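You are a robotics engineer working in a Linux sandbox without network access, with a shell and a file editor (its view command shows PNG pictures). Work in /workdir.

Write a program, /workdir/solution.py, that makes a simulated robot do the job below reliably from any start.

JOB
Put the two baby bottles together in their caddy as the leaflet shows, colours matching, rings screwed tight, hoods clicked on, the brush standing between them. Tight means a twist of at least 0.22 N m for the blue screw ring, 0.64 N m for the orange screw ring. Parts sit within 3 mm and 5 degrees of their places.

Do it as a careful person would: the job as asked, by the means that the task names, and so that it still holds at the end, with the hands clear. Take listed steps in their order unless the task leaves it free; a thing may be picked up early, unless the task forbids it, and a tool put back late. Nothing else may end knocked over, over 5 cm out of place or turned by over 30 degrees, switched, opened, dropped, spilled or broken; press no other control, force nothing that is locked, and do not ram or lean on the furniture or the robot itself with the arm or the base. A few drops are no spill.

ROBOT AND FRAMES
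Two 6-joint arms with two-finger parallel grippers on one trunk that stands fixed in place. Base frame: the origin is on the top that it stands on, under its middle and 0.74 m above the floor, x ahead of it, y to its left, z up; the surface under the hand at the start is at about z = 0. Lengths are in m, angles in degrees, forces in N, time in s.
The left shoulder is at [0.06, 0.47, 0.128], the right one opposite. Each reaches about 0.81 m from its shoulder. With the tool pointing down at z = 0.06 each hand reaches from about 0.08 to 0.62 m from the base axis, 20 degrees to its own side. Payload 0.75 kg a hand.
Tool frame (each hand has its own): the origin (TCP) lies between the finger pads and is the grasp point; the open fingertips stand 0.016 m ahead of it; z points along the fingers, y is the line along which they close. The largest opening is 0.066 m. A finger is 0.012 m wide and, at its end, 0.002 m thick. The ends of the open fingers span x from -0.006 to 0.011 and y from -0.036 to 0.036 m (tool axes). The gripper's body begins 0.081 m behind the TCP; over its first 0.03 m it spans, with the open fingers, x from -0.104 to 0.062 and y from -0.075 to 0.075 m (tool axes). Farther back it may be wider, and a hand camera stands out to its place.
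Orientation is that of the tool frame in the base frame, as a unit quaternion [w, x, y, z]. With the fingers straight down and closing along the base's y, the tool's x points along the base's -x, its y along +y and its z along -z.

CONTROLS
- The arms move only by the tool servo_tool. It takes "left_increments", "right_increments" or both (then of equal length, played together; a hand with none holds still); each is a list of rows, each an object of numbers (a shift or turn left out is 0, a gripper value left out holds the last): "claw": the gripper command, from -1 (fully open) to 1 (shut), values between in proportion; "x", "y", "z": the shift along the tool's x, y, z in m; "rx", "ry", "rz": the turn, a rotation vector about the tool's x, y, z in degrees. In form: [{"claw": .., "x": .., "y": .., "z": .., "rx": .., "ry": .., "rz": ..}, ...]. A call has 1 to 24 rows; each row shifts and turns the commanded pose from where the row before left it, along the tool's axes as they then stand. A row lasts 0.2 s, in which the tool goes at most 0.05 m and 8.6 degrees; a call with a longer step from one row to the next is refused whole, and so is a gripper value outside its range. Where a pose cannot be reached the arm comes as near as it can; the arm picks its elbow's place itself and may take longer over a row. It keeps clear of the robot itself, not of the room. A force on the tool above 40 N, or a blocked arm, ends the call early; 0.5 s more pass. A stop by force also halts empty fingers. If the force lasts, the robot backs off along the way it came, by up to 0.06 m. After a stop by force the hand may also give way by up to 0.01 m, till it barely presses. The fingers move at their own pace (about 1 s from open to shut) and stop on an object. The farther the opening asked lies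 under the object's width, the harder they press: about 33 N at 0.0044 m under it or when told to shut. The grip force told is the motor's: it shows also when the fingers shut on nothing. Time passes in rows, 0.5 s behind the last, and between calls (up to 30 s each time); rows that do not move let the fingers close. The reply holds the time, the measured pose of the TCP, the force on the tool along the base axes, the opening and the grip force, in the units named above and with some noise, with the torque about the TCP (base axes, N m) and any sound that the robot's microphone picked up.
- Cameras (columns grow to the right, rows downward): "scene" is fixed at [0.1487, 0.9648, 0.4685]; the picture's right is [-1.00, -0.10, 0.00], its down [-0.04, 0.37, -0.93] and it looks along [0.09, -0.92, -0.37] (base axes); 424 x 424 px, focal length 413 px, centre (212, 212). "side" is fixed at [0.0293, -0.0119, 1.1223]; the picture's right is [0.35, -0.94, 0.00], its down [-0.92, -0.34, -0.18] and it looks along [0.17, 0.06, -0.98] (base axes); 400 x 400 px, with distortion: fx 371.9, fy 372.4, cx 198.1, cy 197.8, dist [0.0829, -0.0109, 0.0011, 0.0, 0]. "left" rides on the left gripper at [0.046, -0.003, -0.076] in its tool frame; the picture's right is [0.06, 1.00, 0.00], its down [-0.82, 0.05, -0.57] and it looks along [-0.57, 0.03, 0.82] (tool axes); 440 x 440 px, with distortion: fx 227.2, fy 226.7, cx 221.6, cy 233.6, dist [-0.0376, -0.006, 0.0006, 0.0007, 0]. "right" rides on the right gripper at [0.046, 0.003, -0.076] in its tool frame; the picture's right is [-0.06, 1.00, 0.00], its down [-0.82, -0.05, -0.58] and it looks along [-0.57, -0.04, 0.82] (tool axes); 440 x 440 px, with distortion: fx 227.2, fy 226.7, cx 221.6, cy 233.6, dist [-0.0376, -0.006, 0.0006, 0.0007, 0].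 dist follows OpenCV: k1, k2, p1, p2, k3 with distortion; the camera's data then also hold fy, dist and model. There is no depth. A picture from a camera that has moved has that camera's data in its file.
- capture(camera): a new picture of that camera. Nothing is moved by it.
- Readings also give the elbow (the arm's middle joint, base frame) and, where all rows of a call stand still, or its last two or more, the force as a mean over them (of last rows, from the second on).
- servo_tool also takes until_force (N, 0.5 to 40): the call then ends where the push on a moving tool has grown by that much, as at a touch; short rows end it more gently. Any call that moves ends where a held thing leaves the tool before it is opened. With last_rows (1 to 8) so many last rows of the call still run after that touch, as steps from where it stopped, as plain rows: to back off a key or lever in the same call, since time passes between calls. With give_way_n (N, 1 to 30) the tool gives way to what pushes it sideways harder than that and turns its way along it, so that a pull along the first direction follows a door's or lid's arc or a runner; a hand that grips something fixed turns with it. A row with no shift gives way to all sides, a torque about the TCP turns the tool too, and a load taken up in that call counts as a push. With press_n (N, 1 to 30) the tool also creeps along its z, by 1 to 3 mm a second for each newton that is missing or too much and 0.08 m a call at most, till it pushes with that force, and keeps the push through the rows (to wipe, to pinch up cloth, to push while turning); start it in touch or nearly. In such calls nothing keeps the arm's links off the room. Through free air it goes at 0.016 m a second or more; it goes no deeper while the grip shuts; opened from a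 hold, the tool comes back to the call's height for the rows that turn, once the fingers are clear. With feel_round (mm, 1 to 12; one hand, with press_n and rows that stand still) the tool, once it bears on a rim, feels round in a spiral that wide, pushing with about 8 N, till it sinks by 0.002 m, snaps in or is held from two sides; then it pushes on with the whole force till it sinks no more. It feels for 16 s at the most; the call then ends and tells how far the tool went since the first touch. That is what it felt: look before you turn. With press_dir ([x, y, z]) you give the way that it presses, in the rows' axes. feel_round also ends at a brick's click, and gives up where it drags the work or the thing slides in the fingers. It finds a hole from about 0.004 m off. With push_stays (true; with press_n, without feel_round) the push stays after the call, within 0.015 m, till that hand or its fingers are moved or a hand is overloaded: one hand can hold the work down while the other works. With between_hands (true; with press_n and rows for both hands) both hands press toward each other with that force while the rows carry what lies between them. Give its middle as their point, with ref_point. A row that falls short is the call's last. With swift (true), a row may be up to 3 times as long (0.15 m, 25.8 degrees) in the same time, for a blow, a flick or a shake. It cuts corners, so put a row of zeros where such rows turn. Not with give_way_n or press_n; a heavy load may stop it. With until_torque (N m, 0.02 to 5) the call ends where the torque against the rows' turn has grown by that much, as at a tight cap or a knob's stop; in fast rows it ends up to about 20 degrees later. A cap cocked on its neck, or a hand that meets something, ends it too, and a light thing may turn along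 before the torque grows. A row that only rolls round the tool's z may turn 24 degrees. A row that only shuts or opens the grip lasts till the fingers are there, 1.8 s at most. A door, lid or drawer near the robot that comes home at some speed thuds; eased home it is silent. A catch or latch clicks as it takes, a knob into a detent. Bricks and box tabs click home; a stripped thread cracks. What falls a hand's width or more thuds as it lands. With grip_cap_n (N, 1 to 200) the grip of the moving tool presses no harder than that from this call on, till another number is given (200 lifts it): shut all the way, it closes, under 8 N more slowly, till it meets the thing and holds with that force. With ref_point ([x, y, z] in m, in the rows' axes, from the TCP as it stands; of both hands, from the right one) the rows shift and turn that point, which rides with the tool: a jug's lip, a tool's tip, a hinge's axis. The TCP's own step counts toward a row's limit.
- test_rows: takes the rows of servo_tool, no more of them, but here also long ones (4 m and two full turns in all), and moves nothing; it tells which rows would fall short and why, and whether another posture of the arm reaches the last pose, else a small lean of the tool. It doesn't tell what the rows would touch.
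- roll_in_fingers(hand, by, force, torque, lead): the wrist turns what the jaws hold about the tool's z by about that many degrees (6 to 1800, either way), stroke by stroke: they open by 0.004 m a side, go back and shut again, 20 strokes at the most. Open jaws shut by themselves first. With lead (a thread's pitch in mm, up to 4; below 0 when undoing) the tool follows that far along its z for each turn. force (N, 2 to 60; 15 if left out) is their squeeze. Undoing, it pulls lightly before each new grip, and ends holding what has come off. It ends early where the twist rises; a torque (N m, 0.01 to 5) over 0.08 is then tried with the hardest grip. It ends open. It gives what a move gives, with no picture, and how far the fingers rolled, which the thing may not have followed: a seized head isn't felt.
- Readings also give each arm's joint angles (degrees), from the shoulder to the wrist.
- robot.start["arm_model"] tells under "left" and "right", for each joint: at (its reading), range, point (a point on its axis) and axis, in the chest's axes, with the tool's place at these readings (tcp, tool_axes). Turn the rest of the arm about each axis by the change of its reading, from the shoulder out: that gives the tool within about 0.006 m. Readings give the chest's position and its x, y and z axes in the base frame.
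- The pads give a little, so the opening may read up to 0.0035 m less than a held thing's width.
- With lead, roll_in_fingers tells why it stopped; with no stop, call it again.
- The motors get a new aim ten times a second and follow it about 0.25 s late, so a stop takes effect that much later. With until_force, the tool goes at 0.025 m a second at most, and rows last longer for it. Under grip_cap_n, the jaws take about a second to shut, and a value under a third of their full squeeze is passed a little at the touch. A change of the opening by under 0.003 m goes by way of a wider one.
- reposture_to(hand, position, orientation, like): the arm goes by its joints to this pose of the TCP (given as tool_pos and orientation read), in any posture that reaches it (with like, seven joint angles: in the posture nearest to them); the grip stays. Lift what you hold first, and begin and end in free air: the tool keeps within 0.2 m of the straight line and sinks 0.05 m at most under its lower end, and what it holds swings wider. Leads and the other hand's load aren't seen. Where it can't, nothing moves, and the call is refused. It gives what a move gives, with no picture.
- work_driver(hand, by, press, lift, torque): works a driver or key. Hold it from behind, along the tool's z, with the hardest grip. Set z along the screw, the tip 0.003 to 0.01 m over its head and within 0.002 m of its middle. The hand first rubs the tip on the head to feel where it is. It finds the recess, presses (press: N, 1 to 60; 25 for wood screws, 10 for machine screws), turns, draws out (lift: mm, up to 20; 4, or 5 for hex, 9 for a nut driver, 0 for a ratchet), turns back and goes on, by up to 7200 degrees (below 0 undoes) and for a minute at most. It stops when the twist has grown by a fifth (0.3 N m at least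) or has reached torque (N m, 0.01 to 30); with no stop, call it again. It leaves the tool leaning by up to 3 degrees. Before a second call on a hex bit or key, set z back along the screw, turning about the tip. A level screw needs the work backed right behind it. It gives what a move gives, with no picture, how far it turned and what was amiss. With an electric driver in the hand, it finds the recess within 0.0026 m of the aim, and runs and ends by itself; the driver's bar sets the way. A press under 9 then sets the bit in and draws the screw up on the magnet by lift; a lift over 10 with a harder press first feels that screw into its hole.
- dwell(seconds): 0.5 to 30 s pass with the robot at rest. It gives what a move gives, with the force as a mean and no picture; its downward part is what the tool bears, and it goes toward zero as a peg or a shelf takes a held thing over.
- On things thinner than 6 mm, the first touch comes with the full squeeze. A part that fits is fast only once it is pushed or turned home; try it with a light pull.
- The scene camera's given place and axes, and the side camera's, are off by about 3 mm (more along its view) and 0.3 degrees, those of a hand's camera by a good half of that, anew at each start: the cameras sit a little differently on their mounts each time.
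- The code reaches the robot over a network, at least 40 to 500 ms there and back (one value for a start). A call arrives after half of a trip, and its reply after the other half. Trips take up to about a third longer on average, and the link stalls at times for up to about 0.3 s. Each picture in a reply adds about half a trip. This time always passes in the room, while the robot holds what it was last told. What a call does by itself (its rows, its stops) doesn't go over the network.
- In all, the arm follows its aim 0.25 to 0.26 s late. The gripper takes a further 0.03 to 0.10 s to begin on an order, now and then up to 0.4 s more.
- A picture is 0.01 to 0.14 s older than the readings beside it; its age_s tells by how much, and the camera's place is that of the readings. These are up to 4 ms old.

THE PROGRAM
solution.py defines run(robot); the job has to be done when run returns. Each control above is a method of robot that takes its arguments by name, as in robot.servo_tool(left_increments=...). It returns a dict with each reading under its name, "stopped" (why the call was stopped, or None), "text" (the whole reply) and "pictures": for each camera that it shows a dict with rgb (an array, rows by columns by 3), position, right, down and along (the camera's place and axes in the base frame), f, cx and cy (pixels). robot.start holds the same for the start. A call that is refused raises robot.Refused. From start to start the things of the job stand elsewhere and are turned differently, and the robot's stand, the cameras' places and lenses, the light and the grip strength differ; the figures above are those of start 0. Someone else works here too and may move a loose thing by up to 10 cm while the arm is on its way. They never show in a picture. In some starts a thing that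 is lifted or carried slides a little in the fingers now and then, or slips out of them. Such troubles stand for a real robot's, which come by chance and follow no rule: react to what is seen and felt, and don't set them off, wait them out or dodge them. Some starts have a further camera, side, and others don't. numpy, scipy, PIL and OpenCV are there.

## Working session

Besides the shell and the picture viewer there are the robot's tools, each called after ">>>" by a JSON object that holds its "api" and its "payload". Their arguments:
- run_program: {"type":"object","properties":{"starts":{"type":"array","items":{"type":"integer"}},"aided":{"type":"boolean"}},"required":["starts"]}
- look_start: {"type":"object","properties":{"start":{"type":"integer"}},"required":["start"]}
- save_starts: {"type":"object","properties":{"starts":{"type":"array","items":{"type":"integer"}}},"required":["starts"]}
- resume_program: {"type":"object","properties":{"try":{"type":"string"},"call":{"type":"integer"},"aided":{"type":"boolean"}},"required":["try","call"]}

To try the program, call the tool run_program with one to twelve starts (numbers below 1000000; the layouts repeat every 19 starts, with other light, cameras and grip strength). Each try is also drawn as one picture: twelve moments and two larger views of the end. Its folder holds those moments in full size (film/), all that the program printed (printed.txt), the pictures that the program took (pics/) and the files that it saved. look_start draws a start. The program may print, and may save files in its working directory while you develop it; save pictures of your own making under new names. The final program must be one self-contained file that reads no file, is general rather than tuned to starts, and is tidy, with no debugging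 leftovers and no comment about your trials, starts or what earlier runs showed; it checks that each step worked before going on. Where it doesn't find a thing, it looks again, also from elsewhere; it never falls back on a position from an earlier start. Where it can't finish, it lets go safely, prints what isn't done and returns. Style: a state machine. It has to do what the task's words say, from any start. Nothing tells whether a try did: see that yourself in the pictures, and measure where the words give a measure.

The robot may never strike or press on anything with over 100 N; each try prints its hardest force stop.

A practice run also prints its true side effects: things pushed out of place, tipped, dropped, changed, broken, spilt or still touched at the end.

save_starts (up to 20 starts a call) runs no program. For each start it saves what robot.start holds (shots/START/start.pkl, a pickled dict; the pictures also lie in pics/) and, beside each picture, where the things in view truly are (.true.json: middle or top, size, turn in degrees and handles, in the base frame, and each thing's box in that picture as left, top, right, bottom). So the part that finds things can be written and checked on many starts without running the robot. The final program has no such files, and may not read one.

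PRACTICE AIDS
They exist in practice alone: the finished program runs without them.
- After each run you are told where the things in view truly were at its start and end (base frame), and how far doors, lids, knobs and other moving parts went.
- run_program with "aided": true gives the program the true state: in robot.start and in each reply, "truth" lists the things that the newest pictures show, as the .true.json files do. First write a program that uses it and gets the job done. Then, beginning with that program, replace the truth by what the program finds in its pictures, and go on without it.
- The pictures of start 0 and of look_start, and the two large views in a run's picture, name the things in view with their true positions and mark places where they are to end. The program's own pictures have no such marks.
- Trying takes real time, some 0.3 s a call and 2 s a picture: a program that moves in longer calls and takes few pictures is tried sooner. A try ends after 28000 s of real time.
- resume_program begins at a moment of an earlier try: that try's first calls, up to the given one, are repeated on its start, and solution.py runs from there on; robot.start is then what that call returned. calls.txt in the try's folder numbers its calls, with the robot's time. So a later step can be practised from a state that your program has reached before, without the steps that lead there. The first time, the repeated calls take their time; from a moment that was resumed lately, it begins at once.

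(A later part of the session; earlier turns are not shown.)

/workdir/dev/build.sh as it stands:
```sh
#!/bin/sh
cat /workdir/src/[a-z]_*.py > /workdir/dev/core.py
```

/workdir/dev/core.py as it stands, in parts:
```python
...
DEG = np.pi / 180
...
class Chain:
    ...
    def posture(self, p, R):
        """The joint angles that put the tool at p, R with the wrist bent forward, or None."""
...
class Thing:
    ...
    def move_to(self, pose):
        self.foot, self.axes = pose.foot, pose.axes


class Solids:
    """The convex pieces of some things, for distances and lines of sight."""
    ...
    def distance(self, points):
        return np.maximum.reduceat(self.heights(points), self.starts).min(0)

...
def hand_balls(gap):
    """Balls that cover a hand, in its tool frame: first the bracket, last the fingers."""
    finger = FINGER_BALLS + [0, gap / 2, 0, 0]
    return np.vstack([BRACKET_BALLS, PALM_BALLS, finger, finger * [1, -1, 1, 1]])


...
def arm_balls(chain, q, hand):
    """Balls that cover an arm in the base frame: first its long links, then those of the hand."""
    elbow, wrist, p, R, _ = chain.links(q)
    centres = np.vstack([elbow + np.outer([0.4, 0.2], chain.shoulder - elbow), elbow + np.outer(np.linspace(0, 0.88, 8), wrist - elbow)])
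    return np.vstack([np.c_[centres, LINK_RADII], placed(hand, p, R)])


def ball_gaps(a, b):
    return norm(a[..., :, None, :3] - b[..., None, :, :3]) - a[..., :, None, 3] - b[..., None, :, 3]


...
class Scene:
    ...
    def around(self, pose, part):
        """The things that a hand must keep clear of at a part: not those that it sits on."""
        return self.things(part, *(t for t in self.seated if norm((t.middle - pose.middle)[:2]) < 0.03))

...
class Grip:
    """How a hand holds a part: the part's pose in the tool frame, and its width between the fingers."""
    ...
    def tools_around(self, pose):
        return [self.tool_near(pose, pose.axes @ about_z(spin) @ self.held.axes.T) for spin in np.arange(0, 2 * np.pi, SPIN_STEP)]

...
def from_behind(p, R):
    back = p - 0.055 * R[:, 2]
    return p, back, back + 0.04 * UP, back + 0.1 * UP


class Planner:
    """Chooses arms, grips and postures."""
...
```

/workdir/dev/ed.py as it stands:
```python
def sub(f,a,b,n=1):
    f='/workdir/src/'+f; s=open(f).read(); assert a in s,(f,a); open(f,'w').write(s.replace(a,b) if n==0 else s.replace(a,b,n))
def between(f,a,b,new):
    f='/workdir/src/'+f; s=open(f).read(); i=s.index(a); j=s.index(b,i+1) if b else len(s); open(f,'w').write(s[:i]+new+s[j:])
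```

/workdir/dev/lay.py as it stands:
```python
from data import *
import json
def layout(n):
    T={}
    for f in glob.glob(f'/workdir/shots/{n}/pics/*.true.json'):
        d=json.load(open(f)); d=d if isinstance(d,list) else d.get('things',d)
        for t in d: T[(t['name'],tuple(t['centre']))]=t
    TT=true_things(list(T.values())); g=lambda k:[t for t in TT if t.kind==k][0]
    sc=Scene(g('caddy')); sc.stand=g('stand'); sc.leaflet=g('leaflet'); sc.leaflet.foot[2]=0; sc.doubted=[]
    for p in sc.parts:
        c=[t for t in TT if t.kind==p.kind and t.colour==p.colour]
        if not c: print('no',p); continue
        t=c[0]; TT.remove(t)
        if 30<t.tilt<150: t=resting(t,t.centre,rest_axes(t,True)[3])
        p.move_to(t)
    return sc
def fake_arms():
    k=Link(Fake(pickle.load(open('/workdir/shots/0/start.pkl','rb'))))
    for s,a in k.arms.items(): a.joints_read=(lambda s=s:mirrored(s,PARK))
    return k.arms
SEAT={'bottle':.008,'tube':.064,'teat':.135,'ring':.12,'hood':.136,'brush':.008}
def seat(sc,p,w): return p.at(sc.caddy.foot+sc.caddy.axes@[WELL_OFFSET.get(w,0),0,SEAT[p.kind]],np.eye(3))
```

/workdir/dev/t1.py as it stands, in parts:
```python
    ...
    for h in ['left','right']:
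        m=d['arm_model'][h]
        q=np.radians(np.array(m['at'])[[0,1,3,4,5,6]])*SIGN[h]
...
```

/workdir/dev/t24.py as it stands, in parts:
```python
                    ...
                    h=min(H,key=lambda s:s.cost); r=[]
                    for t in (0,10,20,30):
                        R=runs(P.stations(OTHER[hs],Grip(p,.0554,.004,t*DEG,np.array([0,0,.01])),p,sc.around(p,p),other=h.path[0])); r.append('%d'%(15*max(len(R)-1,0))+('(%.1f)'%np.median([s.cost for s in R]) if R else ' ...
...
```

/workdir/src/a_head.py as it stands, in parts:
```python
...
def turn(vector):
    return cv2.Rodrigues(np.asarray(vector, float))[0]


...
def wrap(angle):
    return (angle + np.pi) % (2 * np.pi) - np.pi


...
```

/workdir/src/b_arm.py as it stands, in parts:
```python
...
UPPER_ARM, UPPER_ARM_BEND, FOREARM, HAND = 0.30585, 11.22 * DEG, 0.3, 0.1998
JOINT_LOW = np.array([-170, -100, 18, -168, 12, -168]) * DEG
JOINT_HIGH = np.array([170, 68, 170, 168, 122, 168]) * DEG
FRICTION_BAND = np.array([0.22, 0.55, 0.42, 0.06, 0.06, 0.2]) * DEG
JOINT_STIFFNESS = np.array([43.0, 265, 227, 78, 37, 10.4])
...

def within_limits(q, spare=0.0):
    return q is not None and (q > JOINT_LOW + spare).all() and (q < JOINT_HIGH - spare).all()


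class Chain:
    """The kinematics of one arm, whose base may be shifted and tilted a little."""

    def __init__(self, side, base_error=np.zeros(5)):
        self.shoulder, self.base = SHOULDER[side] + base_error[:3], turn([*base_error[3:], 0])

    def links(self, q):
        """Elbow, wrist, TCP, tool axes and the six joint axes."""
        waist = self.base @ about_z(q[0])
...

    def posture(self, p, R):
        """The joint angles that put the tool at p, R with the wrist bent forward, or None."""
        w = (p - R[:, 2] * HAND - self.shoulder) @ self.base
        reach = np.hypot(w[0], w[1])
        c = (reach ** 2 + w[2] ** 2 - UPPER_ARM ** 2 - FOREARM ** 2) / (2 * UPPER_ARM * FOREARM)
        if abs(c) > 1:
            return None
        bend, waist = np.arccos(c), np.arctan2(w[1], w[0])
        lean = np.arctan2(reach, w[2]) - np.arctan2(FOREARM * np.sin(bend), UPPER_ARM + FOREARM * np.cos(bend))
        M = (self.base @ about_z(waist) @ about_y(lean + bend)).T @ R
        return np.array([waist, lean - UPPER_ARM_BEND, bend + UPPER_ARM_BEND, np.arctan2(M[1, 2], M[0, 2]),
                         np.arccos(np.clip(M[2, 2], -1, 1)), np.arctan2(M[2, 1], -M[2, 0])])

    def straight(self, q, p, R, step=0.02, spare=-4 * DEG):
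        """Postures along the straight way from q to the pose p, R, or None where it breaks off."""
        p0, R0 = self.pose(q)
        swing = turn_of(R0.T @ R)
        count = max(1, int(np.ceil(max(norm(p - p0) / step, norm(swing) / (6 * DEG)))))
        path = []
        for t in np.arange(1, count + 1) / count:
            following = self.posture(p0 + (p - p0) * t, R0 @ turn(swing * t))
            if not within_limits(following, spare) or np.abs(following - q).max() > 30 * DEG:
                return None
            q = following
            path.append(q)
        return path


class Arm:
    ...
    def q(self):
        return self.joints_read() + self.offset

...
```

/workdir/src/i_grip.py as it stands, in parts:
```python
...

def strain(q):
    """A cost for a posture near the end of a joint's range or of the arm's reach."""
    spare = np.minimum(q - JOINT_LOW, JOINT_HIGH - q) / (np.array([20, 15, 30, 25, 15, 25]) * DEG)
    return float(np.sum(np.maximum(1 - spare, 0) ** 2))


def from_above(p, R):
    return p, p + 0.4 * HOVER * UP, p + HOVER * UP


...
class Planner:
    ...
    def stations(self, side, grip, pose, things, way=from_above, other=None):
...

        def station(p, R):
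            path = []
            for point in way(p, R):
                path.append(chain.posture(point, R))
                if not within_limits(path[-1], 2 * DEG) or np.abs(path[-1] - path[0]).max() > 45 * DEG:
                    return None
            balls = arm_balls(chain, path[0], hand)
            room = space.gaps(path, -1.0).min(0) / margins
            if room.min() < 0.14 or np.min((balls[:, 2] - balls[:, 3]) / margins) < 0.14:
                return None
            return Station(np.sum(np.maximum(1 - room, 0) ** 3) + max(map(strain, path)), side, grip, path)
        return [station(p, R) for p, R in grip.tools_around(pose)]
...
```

```bash
cd /workdir/dev; export OMP_NUM_THREADS=1 OPENBLAS_NUM_THREADS=1; cat > t25.py <<'E'
from lay import *
import sys
arms=fake_arms(); s0=pickle.load(open('/workdir/shots/0/start.pkl','rb')); m=s0['arm_model']['left']; print([j['range'] for j in (m['joints'] if 'joints' in m else m)])
for n,w in ((6,'blue'),(6,'orange'),(13,'orange'),(5,'orange')):
    sc=layout(n); P=Planner(arms,sc)
    for p in list(sc.parts):
        if p.kind in('bottle','tube','teat','ring'):
            ww=p.colour if p.colour in WELL_OFFSET else ('blue','orange')[sc.parts.index(p)%2]; p.move_to(seat(sc,p,ww)); sc.loose.remove(p); sc.seated.append(p)
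    b=[t for t in sc.seated if t.kind=='bottle' and t.colour==w][0]; hs='left' if w=='blue' else 'right'; ch=arms[hs].chain
    g=Grip(b,.0542,.057,90*DEG,np.array([0,0,.004])); print(n,w,b.foot)
    for p,R in g.tools_around(b):
        path=[ch.posture(x,R) for x in from_behind(p,R)]
        if any(q is None for q in path): continue
        hd=np.degrees(np.arctan2(R[1,2],R[0,2])); o=[]
        balls=np.array([arm_balls(ch,q,hand_balls(.066)) for q in path])
        for t in sc.around(b,b)+FIXTURES:
            d=(Solids([t]).distance(balls[...,:3].reshape(-1,3))-balls[...,3].ravel()).min()
            if d<.015: o.append('%s %.0f'%(t.kind,d*1000))
        print('  %4.0f'%hd,np.degrees(path[0]).round(),np.degrees(path[-1]).round(),'self %.0f'%(1000*ball_gaps(balls[:,BRACKET],balls[:,:LINKS]).min()),'tab %.0f'%(1000*(balls[...,2]-balls[...,3]).min()),o)
E
python t25.py
```

```text
Traceback (most recent call last):
  File "/workdir/dev/t25.py", line 3, in <module>
    arms=fake_arms(); s0=pickle.load(open('/workdir/shots/0/start.pkl','rb')); m=s0['arm_model']['left']; print([j['range'] for j in (m['joints'] if 'joints' in m else m)])
                                                                                                                 ~^^^^^^^^^
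TypeError: string indices must be integers, not 'str'
```

```bash
cd /workdir/dev; export OMP_NUM_THREADS=1 OPENBLAS_NUM_THREADS=1; sed -i "s/print(\[j\['range'\].*$/print(str(m)[:900])/" t25.py; python t25.py | cut -c1-900
```

```text
{'at': [36.76, -5.59, 0.0, 74.5, -0.01, 112.2, 36.58], 'range': [[-175.0, 175.0], [-104.0, 70.0], [0.0, 0.0], [2.0, 178.0], [-175.0, 175.0], [-105.0, 126.0], [-175.0, 175.0]], 'point': [[0.06, 0.47, -0.048], [0.06, 0.47, 0.0], [0.06, 0.47, 0.0], [0.0841, 0.452, 0.3044], [0.2336, 0.3403, 0.3764], [0.3084, 0.2845, 0.4123], [0.3067, 0.2858, 0.3076]], 'axis': [[0.0, 0.0, -1.0], [0.5984, 0.8012, 0.0], [0.0, 0.0, 0.0], [0.5984, 0.8012, 0.0], [-0.7476, 0.5583, -0.3597], [0.5983, 0.8012, 0.0002], [0.0155, -0.0119, 0.9998]], 'slides': [False, False, False, False, False, False, False], 'tcp': [0.3053, 0.2869, 0.2126], 'tool_axes': [[-0.9999, 0.0021, 0.0147], [0.0023, 0.9999, 0.0118], [-0.0147, 0.0119, -0.9998]]}
6 blue [0.19 0.06 0.01]
     0 [-101.   41.  104.   81.   96. -145.] [-108.   29.  101.   78.  104. -131.] self 22 tab 10 ['caddy 14', 'trunk -10', 'pole -2']
    15 [ -99.   47.   90.   72.  106. -139.] [-105.   38.   83.   74.  115. -124.] self 15 tab 10 ['caddy 14', 'trunk -49', 'pole -48']
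    30 [ -96.   53.   75.   66.  117. -134.] [-100.   49.   62.   73.  127. -117.] self 8 tab 10 ['caddy 13', 'bottle 5', 'trunk -52', 'pole -55']
    45 [ -92.   61.   59.   62.  129. -130.] [ -96.   64.   33.   82.  140. -101.] self 2 tab 10 ['caddy -2', 'bottle -15', 'tube 6', 'teat 6', 'ring -1', 'trunk -53', 'pole -39']
   180 [-51.  55.  70. -65. 121. 133.] [-47.  52.  55. -74. 131. 114.] self 7 tab 10 ['caddy 14', 'stand -26', 'leaflet -11', 'brush -8']
  -165 [-48.  49.  86. -70. 109. 138.] [-42.  41.  77. -73. 119. 122.] self 13 tab 10 ['caddy 14', 'stand -25', 'leaflet -2', 'brush -1']
  -150 [-45.  42. 100. -78.  99. 143.] [-38.  31.  96. -77. 107. 129.] self 20 tab 10 ['caddy 13', 'stand -21']
  -135 [-44.  37. 113. -89.  90. 150.] [-36.  22. 113. -84.  96. 135.] self 26 tab 10 ['caddy 7', 'stand -18', 'hood -13']
  -120 [ -45.   32.  126. -104.   84.  158.] [-36.  13. 128. -94.  86. 141.] self 31 tab 10 ['caddy 14', 'stand -6']
  -105 [ -50.   29.  136. -124.   81.  167.] [ -39.    4.  142. -110.   77.  149.] self 31 tab 10 ['caddy 14', 'stand 4']
   -90 [ -58.   27.  143. -148.   82.  175.] [ -50.   -3.  153. -135.   67.  159.] self 27 tab 10 ['caddy 14', 'stand 8']
   -75 [ -71.   26.  147. -176.   83.  179.] [ -70.   -8.  158. -174.   60.  177.] self 21 tab 10 ['caddy 14']
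   -60 [ -84.   27.  145.  156.   82. -176.] [ -91.   -5.  155.  145.   64. -163.] self 25 tab 10 ['caddy 13']
   -45 [ -94.   28.  138.  130.   81. -170.] [-104.    2.  145.  117.   74. -151.] self 31 tab 10 ['caddy 7']
   -30 [ -99.   31.  129.  109.   83. -161.] [-110.   11.  132.   98.   84. -143.] self 31 tab 10 ['caddy 14']
   -15 [-101.   35.  117.   93.   88. -152.] [-110.   19.  117.   86.   93. -137.] self 28 tab 10 ['caddy 14', 'trunk -4', 'pole 4']
6 orange [ 0.18 -0.07  0.01]
     0 [102.  40. 106. -80.  97. 146.] [110.  28. 102. -77. 105. 132.] self 20 tab 10 ['caddy 14', 'trunk -19', 'pole -9']
    15 [103.  35. 119. -92.  89. 153.] [112.  19. 119. -85.  95. 137.] self 26 tab 10 ['caddy 14', 'trunk -0', 'pole 7']
    30 [ 102.   30.  130. -108.   84.  162.] [112.  10. 134. -96.  85. 144.] self 30 tab 10 ['caddy 13']
    45 [  96.   28.  140. -128.   82.  170.] [ 107.    1.  147. -114.   76.  151.] self 29 tab 10 ['caddy 7']
    60 [  86.   26.  147. -154.   84.  177.] [  94.   -7.  157. -142.   66.  162.] self 23 tab 10 ['caddy 14']
    75 [  72.   26.  149.  177.   85. -180.] [  71.  -10.  160.  176.   60. -178.] self 18 tab 10 ['caddy 14', 'arm base 14']
    90 [  59.   26.  146.  149.   84. -176.] [  50.   -6.  155.  136.   67. -159.] self 24 tab 10 ['caddy 14']
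   105 [  50.   28.  139.  124.   82. -169.] [  39.    2.  145.  110.   77. -149.] self 30 tab 10 ['caddy 14']
   120 [  45.   31.  129.  104.   85. -160.] [  35.   11.  131.   94.   87. -142.] self 30 tab 10 ['caddy 13', 'hood -13']
   135 [  44.   35.  117.   89.   90. -152.] [  36.   20.  116.   83.   97. -136.] self 26 tab 10 ['caddy 7', 'stand -7']
   150 [  45.   41.  104.   78.   99. -145.] [  38.   29.   99.   76.  107. -131.] self 19 tab 10 ['caddy 14', 'stand -21']
   165 [  48.   47.   90.   69.  108. -140.] [  42.   39.   82.   72.  118. -125.] self 12 tab 10 ['caddy 14', 'stand -24', 'leaflet -2', 'brush 13']
   180 [  51.   53.   75.   63.  119. -136.] [  47.   49.   62.   71.  130. -118.] self 5 tab 10 ['caddy 14', 'stand -26', 'leaflet -7', 'brush 0']
  -165 [  55.   60.   60.   59.  131. -132.] [  52.   63.   35.   80.  143. -103.] self -1 tab 10 ['caddy 14', 'stand -35', 'leaflet 2', 'brush -17']
   -45 [ 93.  59.  63. -60. 129. 133.] [ 97.  60.  41. -77. 140. 107.] self 0 tab 10 ['caddy 7', 'bottle -6', 'trunk -46', 'pole -47']
   -30 [ 97.  52.  78. -64. 117. 136.] [102.  47.  65. -71. 128. 119.] self 6 tab 10 ['caddy 14', 'trunk -56', 'pole -49']
   -15 [100.  46.  92. -71. 107. 141.] [106.  37.  85. -72. 116. 126.] self 13 tab 10 ['caddy 14', 'trunk -44', 'pole -36']
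13 orange [ 0.18 -0.04  0.01]
     0 [101.  43.  98. -82.  97. 141.] [107.  32.  94. -79. 104. 128.] self 23 tab 10 ['caddy 14', 'trunk -31', 'pole -20']
    15 [101.  37. 112. -93.  88. 149.] [109.  22. 112. -87.  93. 134.] self 29 tab 10 ['caddy 14', 'trunk -20', 'pole -11']
    30 [  99.   33.  124. -109.   82.  158.] [108.  13. 127. -99.  83. 141.] self 33 tab 10 ['caddy 14', 'trunk 8']
    45 [  94.   29.  134. -130.   79.  167.] [ 103.    5.  141. -117.   73.  150.] self 33 tab 10 ['caddy 4']
    60 [  85.   28.  140. -154.   79.  175.] [  92.   -2.  151. -144.   64.  162.] self 29 tab 10 ['caddy 14']
    75 [  73.   27.  143.  178.   80. -180.] [  72.   -4.  154.  177.   60. -179.] self 26 tab 10 ['caddy 14']
    90 [  61.   28.  140.  151.   79. -174.] [  54.   -1.  149.  140.   65. -160.] self 30 tab 10 ['caddy 14']
   105 [  53.   30.  132.  127.   79. -166.] [  43.    6.  139.  114.   74. -149.] self 33 tab 10 ['caddy 14', 'hood 9']
   120 [  48.   33.  122.  107.   82. -157.] [  39.   15.  125.   97.   84. -140.] self 33 tab 10 ['caddy 14', 'hood -13']
   135 [  47.   38.  110.   92.   89. -148.] [  39.   24.  109.   86.   94. -133.] self 29 tab 10 ['caddy 4', 'leaflet 3']
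   150 [  48.   44.   96.   80.   98. -141.] [  41.   33.   92.   79.  106. -127.] self 23 tab 10 ['caddy 14', 'leaflet -23']
   165 [  50.   51.   81.   73.  109. -134.] [  44.   44.   72.   75.  118. -119.] self 16 tab 10 ['caddy 14', 'stand 0', 'leaflet -36']
   180 [  53.   59.   64.   68.  121. -129.] [  48.   57.   47.   78.  130. -108.] self 11 tab 10 ['caddy 14', 'stand -21', 'leaflet -33']
   -30 [ 96.  57.  66. -68. 119. 129.] [100.  55.  51. -77. 128. 110.] self 12 tab 10 ['caddy 14', 'bottle 14', 'trunk -41', 'pole -51']
   -15 [ 99.  50.  83. -74. 107. 135.] [104.  42.  75. -76. 116. 120.] self 17 tab 10 ['caddy 14', 'trunk -53', 'pole -45']
5 orange [ 0.21 -0.16  0.01]
     0 [ 99.  31. 129. -81.  93. 160.] [109.  14. 126. -75. 102. 142.] self 20 tab 10 ['caddy 14']
    15 [100.  28. 140. -95.  89. 168.] [112.   5. 140. -84.  94. 146.] self 24 tab 10 ['caddy 14']
    30 [  96.   26.  150. -113.   88.  176.] [112.  -4. 154. -97.  86. 150.] self 25 tab 10 ['caddy 14']
    45 [  87.   26.  159. -138.   93. -177.] [ 104.  -16.  166. -118.   75.  154.] self 17 tab 10 ['caddy 6', 'arm base 5']
    60 [  68.   27.  163. -172.   99. -179.] [  73.  -27.  173. -164.   57.  171.] self -18 tab 10 ['caddy 14', 'arm base -22']
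    75 [ 47.  26. 161. 152.  96. 177.] [  33.  -21.  170.  133.   67. -158.] self 7 tab 10 ['caddy 14', 'arm base -16']
    90 [  33.   26.  154.  123.   90. -180.] [  17.   -9.  159.  105.   82. -151.] self 23 tab 10 ['caddy 14', 'hood 8', 'arm base 15']
   105 [  28.   27.  145.  103.   88. -172.] [  14.    1.  146.   89.   91. -148.] self 25 tab 10 ['caddy 14', 'hood 1']
   120 [  27.   29.  134.   87.   91. -163.] [  16.   10.  132.   79.   98. -144.] self 22 tab 10 ['caddy 14', 'hood -13']
   135 [  28.   33.  122.   75.   97. -156.] [  20.   19.  118.   71.  107. -140.] self 16 tab 10 ['caddy 6', 'stand -10', 'hood 10']
   150 [  32.   38.  111.   65.  104. -152.] [  25.   27.  104.   65.  116. -136.] self 8 tab 10 ['caddy 14', 'stand -21', 'hood 15', 'brush -4']
   165 [  36.   42.   99.   57.  113. -149.] [  31.   35.   89.   61.  125. -133.] self -2 tab 10 ['caddy 14', 'stand -33', 'leaflet -12', 'brush -7']
   180 [  40.   47.   89.   50.  122. -148.] [  37.   42.   75.   58.  136. -131.] self -10 tab 10 ['caddy 14', 'stand -30', 'leaflet -20', 'brush -41']
  -165 [  46.   52.   79.   42.  131. -149.] [  43.   50.   61.   57.  146. -128.] self -20 tab 10 ['caddy 14', 'stand -29', 'leaflet -12', 'brush -36']
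  -150 [  51.   55.   70.   33.  139. -154.] [  49.   57.   46.   56.  157. -126.] self -29 tab 10 ['caddy 14', 'stand -26', 'leaflet 10', 'brush -8', 'bottle 6']
  -135 [  56.   58.   64.   21.  146. -163.] [  55.   63.   33.   57.  168. -124.] self -37 tab 10 ['caddy -0', 'stand -21', 'bottle -14', 'tube 8', 'teat 8', 'ring 2']
  -120 [  62.   60.   62.    4.  149. -177.] [  62.   68.   25.   38.  177. -142.] self -43 tab 10 ['caddy -18', 'stand 3', 'bottle -29', 'tube -14', 'teat -11', 'ring -20']
  -105 [ 68.  59.  63. -14. 147. 168.] [ 68.  66.  29. -57. 172. 124.] self -41 tab 10 ['caddy -20', 'bottle -42', 'tube -35', 'teat -36', 'ring -42']
   -90 [ 73.  57.  67. -28. 142. 157.] [ 75.  60.  41. -56. 162. 125.] self -32 tab 10 ['caddy -20', 'bottle -42', 'tube -26', 'teat -22', 'ring -31']
   -75 [ 79.  53.  75. -39. 135. 151.] [ 81.  53.  54. -56. 151. 127.] self -25 tab 10 ['caddy -20', 'bottle -33', 'tube -14', 'teat -12', 'ring -20']
   -60 [ 84.  49.  84. -47. 126. 148.] [ 87.  46.  69. -57. 140. 130.] self -14 tab 10 ['caddy -11', 'bottle -17', 'tube -11', 'teat -6', 'ring -17', 'trunk 11']
   -45 [ 89.  45.  95. -54. 117. 148.] [ 93.  38.  83. -60. 130. 132.] self -6 tab 10 ['caddy 6', 'bottle -7', 'ring 14', 'trunk -37', 'pole -22']
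   -30 [ 93.  40. 106. -62. 108. 150.] [ 99.  30.  97. -63. 120. 135.] self 4 tab 10 ['caddy 14', 'trunk -36', 'pole -27']
   -15 [ 97.  35. 117. -70. 100. 154.] [105.  22. 112. -68. 111. 138.] self 13 tab 10 ['caddy 14']
```

```bash
cd /workdir/dev; export OMP_NUM_THREADS=1 OPENBLAS_NUM_THREADS=1; python - <<'E'
from ed import *
sub('b_arm.py','JOINT_LOW = np.array([-170, -100, 18, -168, 12, -168]) * DEG','JOINT_LOW = np.array([-170, -100, 18, -168, -101, -168]) * DEG')
sub('b_arm.py','FRICTION_BAND =','STRAIGHT_WRIST = 12 * DEG\nFRICTION_BAND =')
between('b_arm.py','def within_limits','class Chain','''def within_limits(q, spare=0.0):
    return q is not None and (q > JOINT_LOW + spare).all() and (q < JOINT_HIGH - spare).all() and abs(q[4]) > STRAIGHT_WRIST + spare


def flipped(q):
    """The other posture of the wrist for the same pose of the tool."""
    return np.array([*q[:3], wrap(q[3] + np.pi), -q[4], wrap(q[5] + np.pi)])


''')
sub('b_arm.py','''    def posture(self, p, R):
        """The joint angles that put the tool at p, R with the wrist bent forward, or None."""''','''    def posture(self, p, R, bent_back=False):
        """The joint angles that put the tool at p, R, or None."""''')
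sub('b_arm.py','''        return np.array([waist, lean - UPPER_ARM_BEND, bend + UPPER_ARM_BEND, np.arctan2(M[1, 2], M[0, 2]),
                         np.arccos(np.clip(M[2, 2], -1, 1)), np.arctan2(M[2, 1], -M[2, 0])])
''','''        q = np.array([waist, lean - UPPER_ARM_BEND, bend + UPPER_ARM_BEND, np.arctan2(M[1, 2], M[0, 2]),
                      np.arccos(np.clip(M[2, 2], -1, 1)), np.arctan2(M[2, 1], -M[2, 0])])
        return flipped(q) if bent_back else q
''')
sub('b_arm.py','R0 @ turn(swing * t))','R0 @ turn(swing * t), q[4] < 0)')
between('i_grip.py','def strain','def from_above','''def strain(path):
    """A cost for postures near the end of a joint's range, of the arm's reach or of the wrist's bend."""
    if not all(within_limits(q, 2 * DEG) for q in path) or np.abs(np.diff(path, axis=0)).max() > 35 * DEG:
        return np.inf
    spare = np.minimum(path - JOINT_LOW, JOINT_HIGH - path)
    spare[:, 4] = np.minimum(spare[:, 4], np.abs(path[:, 4]) - STRAIGHT_WRIST)
    return np.square(np.maximum(1 - spare / (np.array([20, 15, 30, 25, 15, 25]) * DEG), 0)).sum(1).max() + 0.2 * (path[0, 4] < 0)


''')
between('i_grip.py','        def station(p, R):','            balls = arm_balls(chain, path[0]','''        def station(p, R):
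            path = [chain.posture(point, R) for point in way(p, R)]
            if any(q is None for q in path):
                return None
            path = min(np.array(path), np.array([flipped(q) for q in path]), key=strain)
            if strain(path) == np.inf:
                return None
''')
sub('i_grip.py','max(map(strain, path))','strain(path)')
E
sh build.sh; sed -i 's/for t in (0,10,20,30)/for t in (0,10,20,30,45)/' t24.py; (python t24.py 0 > /tmp/a0 2>&1 & python t24.py 1 > /tmp/a1 2>&1; wait); cat /tmp/a0 /tmp/a1 | sed 's/(0.[01])//g'
```

```text
0 b [0.31 0.08] l-hold n8 c0.1 0 0 15(0.7) 75(0.5) 45(0.2) | r-hold n1 c1.7 315 315 270 165 90
0 o [ 0.3  -0.05] l-hold n1 c0.4 330 315 240 165 90 | r-hold n7 c0.2 0 0 105 120 60
2 b [ 0.28 -0.04] l-hold n5 c0.2 315 315 240 210 90(0.3) | r-hold n2 c0.3 0 75(0.3) 135 120 75
2 o [ 0.28 -0.18] l-hold: none | r-hold n6 c0.3 0 0 0 0 30(0.4)
4 b [0.29 0.09] l-hold n8 c0.2 0 0 15(0.8) 75(0.5) 45(0.2) | r-hold: none
4 o [ 0.28 -0.04] l-hold n1 c0.5 315 315 240 165 90 | r-hold n3 c0.3 0 75(0.4) 120 120(0.2) 30
6 b [0.19 0.06] l-hold n6 c0.4 0 120(0.2) 150 150 45 | r-hold: none
6 o [ 0.18 -0.07] l-hold: none | r-hold n6 c0.4 0 90(0.3) 120 150 75
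8 b [0.27 0.05] l-hold n6 c0.3 0 75(0.3) 135 120 75(0.2) | r-hold n1 c0.7 315 315 255 180 90
8 o [ 0.27 -0.09] l-hold: none | r-hold n5 c0.2 0 0 45(0.5) 90(0.4) 30(0.4)
10 b [0.24 0.02] l-hold n7 c0.4 315(0.3) 195 180 165 90 | r-hold: none
10 o [ 0.22 -0.12] l-hold: none | r-hold n7 c0.3 0 0 0(0.8) 90(0.5) 15(0.2)
12 b [0.3 0.1] l-hold n8 c0.2 0 0 0 75 105 | r-hold: none
12 o [ 0.28 -0.04] l-hold n2 c0.4 315 315 240 165 90 | r-hold n6 c0.4 0 105(0.2) 135 120 30(0.2)
14 b [0.22 0.01] l-hold n5 c0.4 315 240 210 195 75 | r-hold n1 c1.3 315 315 240 180 75
14 o [ 0.23 -0.12] l-hold: none | r-hold n8 c0.3 0 0 0 60(0.2) 15
16 b [0.28 0.02] l-hold n5 c0.3 0 150 165 135 75 | r-hold n1 c1.0 315 255 210 165 90
16 o [ 0.28 -0.12] l-hold: none | r-hold n8 c0.2 0 0 0 45(0.6) 15(0.3)
18 b [0.18 0.  ] l-hold n6 c0.3 330 315 240 210 90 | r-hold: none
18 o [ 0.16 -0.13] l-hold: none | r-hold n6 c0.7 0 0 0 75 15
1 b [0.26 0.02] l-hold n6 c0.2 315(0.7) 165 165 165 75 | r-hold n1 c0.8 315 315 225 165 90
1 o [ 0.26 -0.12] l-hold: none | r-hold n7 c0.2 0 0 0 60(0.3) 15(0.2)
3 b [0.29 0.04] l-hold n8 c0.2 0 75(0.3) 135 135 75 | r-hold n1 c1.6 315 315 225 165 90
3 o [ 0.28 -0.1 ] l-hold: none | r-hold n8 c0.2 0 0 0 75(0.5) 15(0.3)
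5 b [ 0.22 -0.03] l-hold n7 c0.2 315 315 255 225 90 | r-hold n2 c1.3 315(0.4) 180 180 150 75
5 o [ 0.21 -0.16] l-hold: none | r-hold n6 c0.4 0 0 0 0 15(0.6)
7 b [0.23 0.1 ] l-hold n6 c0.2 0 0 60(0.4) 90(0.2) 60(0.2) | r-hold: none
7 o [ 0.23 -0.04] l-hold n1 c1.5 315 315 255 180 90 | r-hold n5 c0.4 0 150 165 135 45
9 b [0.23 0.06] l-hold n7 c0.4 0 90(0.3) 135 150 60 | r-hold: none
9 o [ 0.25 -0.08] l-hold: none | r-hold n8 c0.3 0 0 90(0.2) 120(0.2) 30
11 b [0.26 0.04] l-hold n7 c0.3 0 105(0.2) 135 150 75 | r-hold: none
11 o [ 0.24 -0.09] l-hold: none | r-hold n9 c0.2 0 0 60(0.4) 90(0.2) 15
13 b [0.19 0.1 ] l-hold n4 c0.5 0 0 90 120(0.2) 60 | r-hold: none
13 o [ 0.18 -0.04] l-hold: none | r-hold n5 c0.3 315(0.5) 180 180 180 75
15 b [0.28 0.02] l-hold n6 c0.2 0 135 165 165 75(0.2) | r-hold n1 c0.8 315 300 225 165 90
15 o [ 0.28 -0.11] l-hold: none | r-hold n8 c0.2 0 0 0 75(0.6) 15(0.2)
17 b [0.25 0.05] l-hold n6 c0.3 0 75(0.4) 120 135 75(0.2) | r-hold: none
17 o [ 0.24 -0.08] l-hold: none | r-hold n8 c0.3 0 0 90 120 60
```

```bash
cd /workdir/dev; export OMP_NUM_THREADS=1 OPENBLAS_NUM_THREADS=1; python - <<'E'
import pickle,glob,collections
c=collections.Counter()
for f in sorted(glob.glob('/workdir/runs/*/log.pkl')):
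    if '025_' in f and 'start38' not in f: continue
    try: L=pickle.load(open(f,'rb'))
    except Exception as e: continue
    for n,a,r,_ in L[1:]:
        if r.get('stopped'): c[(n,str(r['stopped'])[:150])]+=1
        for l in r['text'].split('\n'):
            if l.startswith('stopped') or 'heard' in l or 'short' in l: c[('T',''.join(ch for ch in l if not ch.isdigit())[:230])]+=1
for k,v in c.items(): print(v,k)
E
cat xh.py | head -40; cut -c1-170 ../runs/014_start0/out.txt | grep -v caddy | head -40
```

```text
2 ('T', 'right hand out of reach, approached as far as the arm can: row  (row : the arm is stretched; short by . m and . degrees)')
2 ('T', "right hand out of reach, approached as far as the arm can: row  (row : the arm can't take that pose from this posture; short by . m and . degrees)")
2 ('servo_tool', 'stopped in row 2 (right hand): the force on the tool passed its limit at 46 N (the readings are from after the stop); the commanded pose is now the me')
5 ('T', 'stopped in row  (right hand): the force on the tool passed its limit at  N (the readings are from after the stop); the commanded pose is now the measured one')
1 ('servo_tool', 'stopped in row 2 (right hand): the force on the tool passed its limit at 52 N (the readings are from after the stop); the commanded pose is now the me')
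4 ('T', "right hand out of reach, approached as far as the arm can: row  (row : the arm would meet the robot's body; short by . m and . degrees)")
1 ('servo_tool', 'stopped in row 13 (right hand): the held thing left the tool; the commanded pose is now the measured one')
2 ('T', 'heard: thud')
1 ('T', 'stopped in row  (right hand): the held thing left the tool; the commanded pose is now the measured one')
1 ('servo_tool', 'stopped in row 4 (right hand): the force on the tool passed its limit at 44 N (the readings are from after the stop); the commanded pose is now the me')
1 ('servo_tool', 'stopped in row 4 (right hand): the force on the tool passed its limit at 46 N (the readings are from after the stop); the commanded pose is now the me')
1 ('servo_tool', 'stopped in row 13 (left hand): the held thing left the tool; the commanded pose is now the measured one')
1 ('T', 'stopped in row  (left hand): the held thing left the tool; the commanded pose is now the measured one')
2 ('servo_tool', 'stopped in row 6 (right hand): the torque grew by the amount asked; the commanded pose is now the measured one')
2 ('T', 'stopped in row  (right hand): the torque grew by the amount asked; the commanded pose is now the measured one')
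1 ('servo_tool', 'stopped in row 3 (right hand): the arm was blocked (hand on the other arm); the commanded pose is now the measured one')
1 ('T', 'stopped in row  (right hand): the arm was blocked (hand on the other arm); the commanded pose is now the measured one')
1 ('T', 'heard: snap')
"experiment helpers on top of core"
from core import *
from harness import Log, wrap as hwrap, things, snap, where, DQ0, extra
def show(a,tag=''):
    p,R=a.pose; r=a.link.state
    print(tag,a.side,'p',np.round(p*1000,1),'z',np.round(R[:,2],3),'yaw %.0f'%np.degrees(np.arctan2(-R[0,1],R[1,1])),'F',np.round(a.force,1),'T',a.reading('ft_torque'),'gap',a.gap,extra(r) or '')
def setup(rb):
    k=Link(rb)
    for s in SIDES: k.arms[s].offset=np.radians(DQ0[s])
    return k,k.arms['left'],k.arms['right']
def D(yaw,pitch=0): return facing(yaw*DEG,pitch*DEG)
def V(*a): return np.array(a,float)
def jgo(a,p,R,near=None):
    q=nearest_posture(a.side,np.array(p,float),R,a.q if near is None else near); q0=a.q
    return a.follow([q0+(q-q0)*t for t in (.5,.9,1)])
def st(a,p,R,**k):
    n=len(a.link.robot.log); e0=(a.pose[0]-p)*1000; ok=a.settle(np.array(p,float),R,**k)
    print('settle',a.side,ok,len(a.link.robot.log)-n,'calls',e0.round(1),'->',((a.pose[0]-p)*1000).round(1),(turn_of(a.pose[1]@R.T)/DEG).round(1),'sag',(a.sag/DEG).round(2))
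def over(a,xy,z,R,safe=0.21):
    p,R0=a.pose; a.slide(V(p[0],p[1],max(safe,p[2])),rest=0); jgo(a,V(*xy,safe),R)
    if abs(z-safe)>1e-3: a.slide(V(*xy,z),R,step=.03)
    st(a,V(*xy,z),R,along=.004)
at right p [297.5 -54.2 136.8] z [ 0.002 -0.002 -1.   ] yaw 170 F [1.3, 1.2, -0.5] T [-0.06, 0.01, -0.03] gap 0.0662 0.0 stop None []
grip right p [297.5 -53.8 137.2] z [ 0.004 -0.002 -1.   ] yaw 170 F [0.3, 1.6, -0.5] T [-0.02, 0.02, 0.0] gap 0.0547 32.8 stop None []
turn right p [296.1 -51.5 136.3] z [ 0.011  0.02  -1.   ] yaw 81 F [-0.5, 0.0, 7.5] T [-0.27, 0.36, 0.06] gap 0.0547 32.8 stop None []
   T orange feeding bottle [0.297, -0.052, 0.067] yaw 109.0 tilt 1 [0.008, 0.127]
   T orange screw ring [0.297, -0.052, 0.134] yaw -162.0 tilt 1 [0.12, 0.149]
turn right p [297.6 -53.1 135.7] z [ 0.021  0.019 -1.   ] yaw -9 F [-0.4, -0.4, 10.7] T [-0.69, 0.11, 0.07] gap 0.0547 32.7 stop None []
   T orange feeding bottle [0.298, -0.053, 0.067] yaw 104.0 tilt 1 [0.008, 0.127]
   T orange screw ring [0.299, -0.055, 0.133] yaw 108.0 tilt 1 [0.119, 0.148]
turn right p [297.3 -51.6 134.5] z [ 0.019  0.029 -0.999] yaw -99 F [-0.5, 0.8, 5.6] T [-0.26, 0.14, 0.07] gap 0.0547 32.4 stop None []
   T orange feeding bottle [0.298, -0.053, 0.067] yaw 79.0 tilt 0 [0.008, 0.126]
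   T orange screw ring [0.298, -0.053, 0.132] yaw 17.0 tilt 0 [0.118, 0.146]
Traceback (most recent call last):
  File "/workdir/dev/harness.py", line 112, in run
    try: main(rb)
         ~~~~^^^^
  File "solution.py", line 8, in main
    R.claw(-1); R.go([*OW,0.14],down(170),turn=8); R.go([*OW,0.138],down(170)); R.show('at'); R.claw(1); R.show('grip')
                ~~~~^^^^^^^^^^^^^^^^^^^^^^^^^^^^^
  File "/workdir/dev/harness.py", line 71, in go
    rows,s.cp,s.cR,s.push=s.plan(list(via)+[(p,R)],step,turn,comp)
                          ~~~~~~^^^^^^^^^^^^^^^^^^^^^^^^^^^^^^^^^^
  File "/workdir/dev/harness.py", line 63, in plan
    assert ok(qn),('unreachable',p,qn)
           ~~^^^^
AssertionError: ('unreachable', array([ 0.2973, -0.0538,  0.14  ]), array([ 1.05806907,  0.42956276,  1.28186873, -0.00953028,  1.4037359 , -3.09679727]))
```

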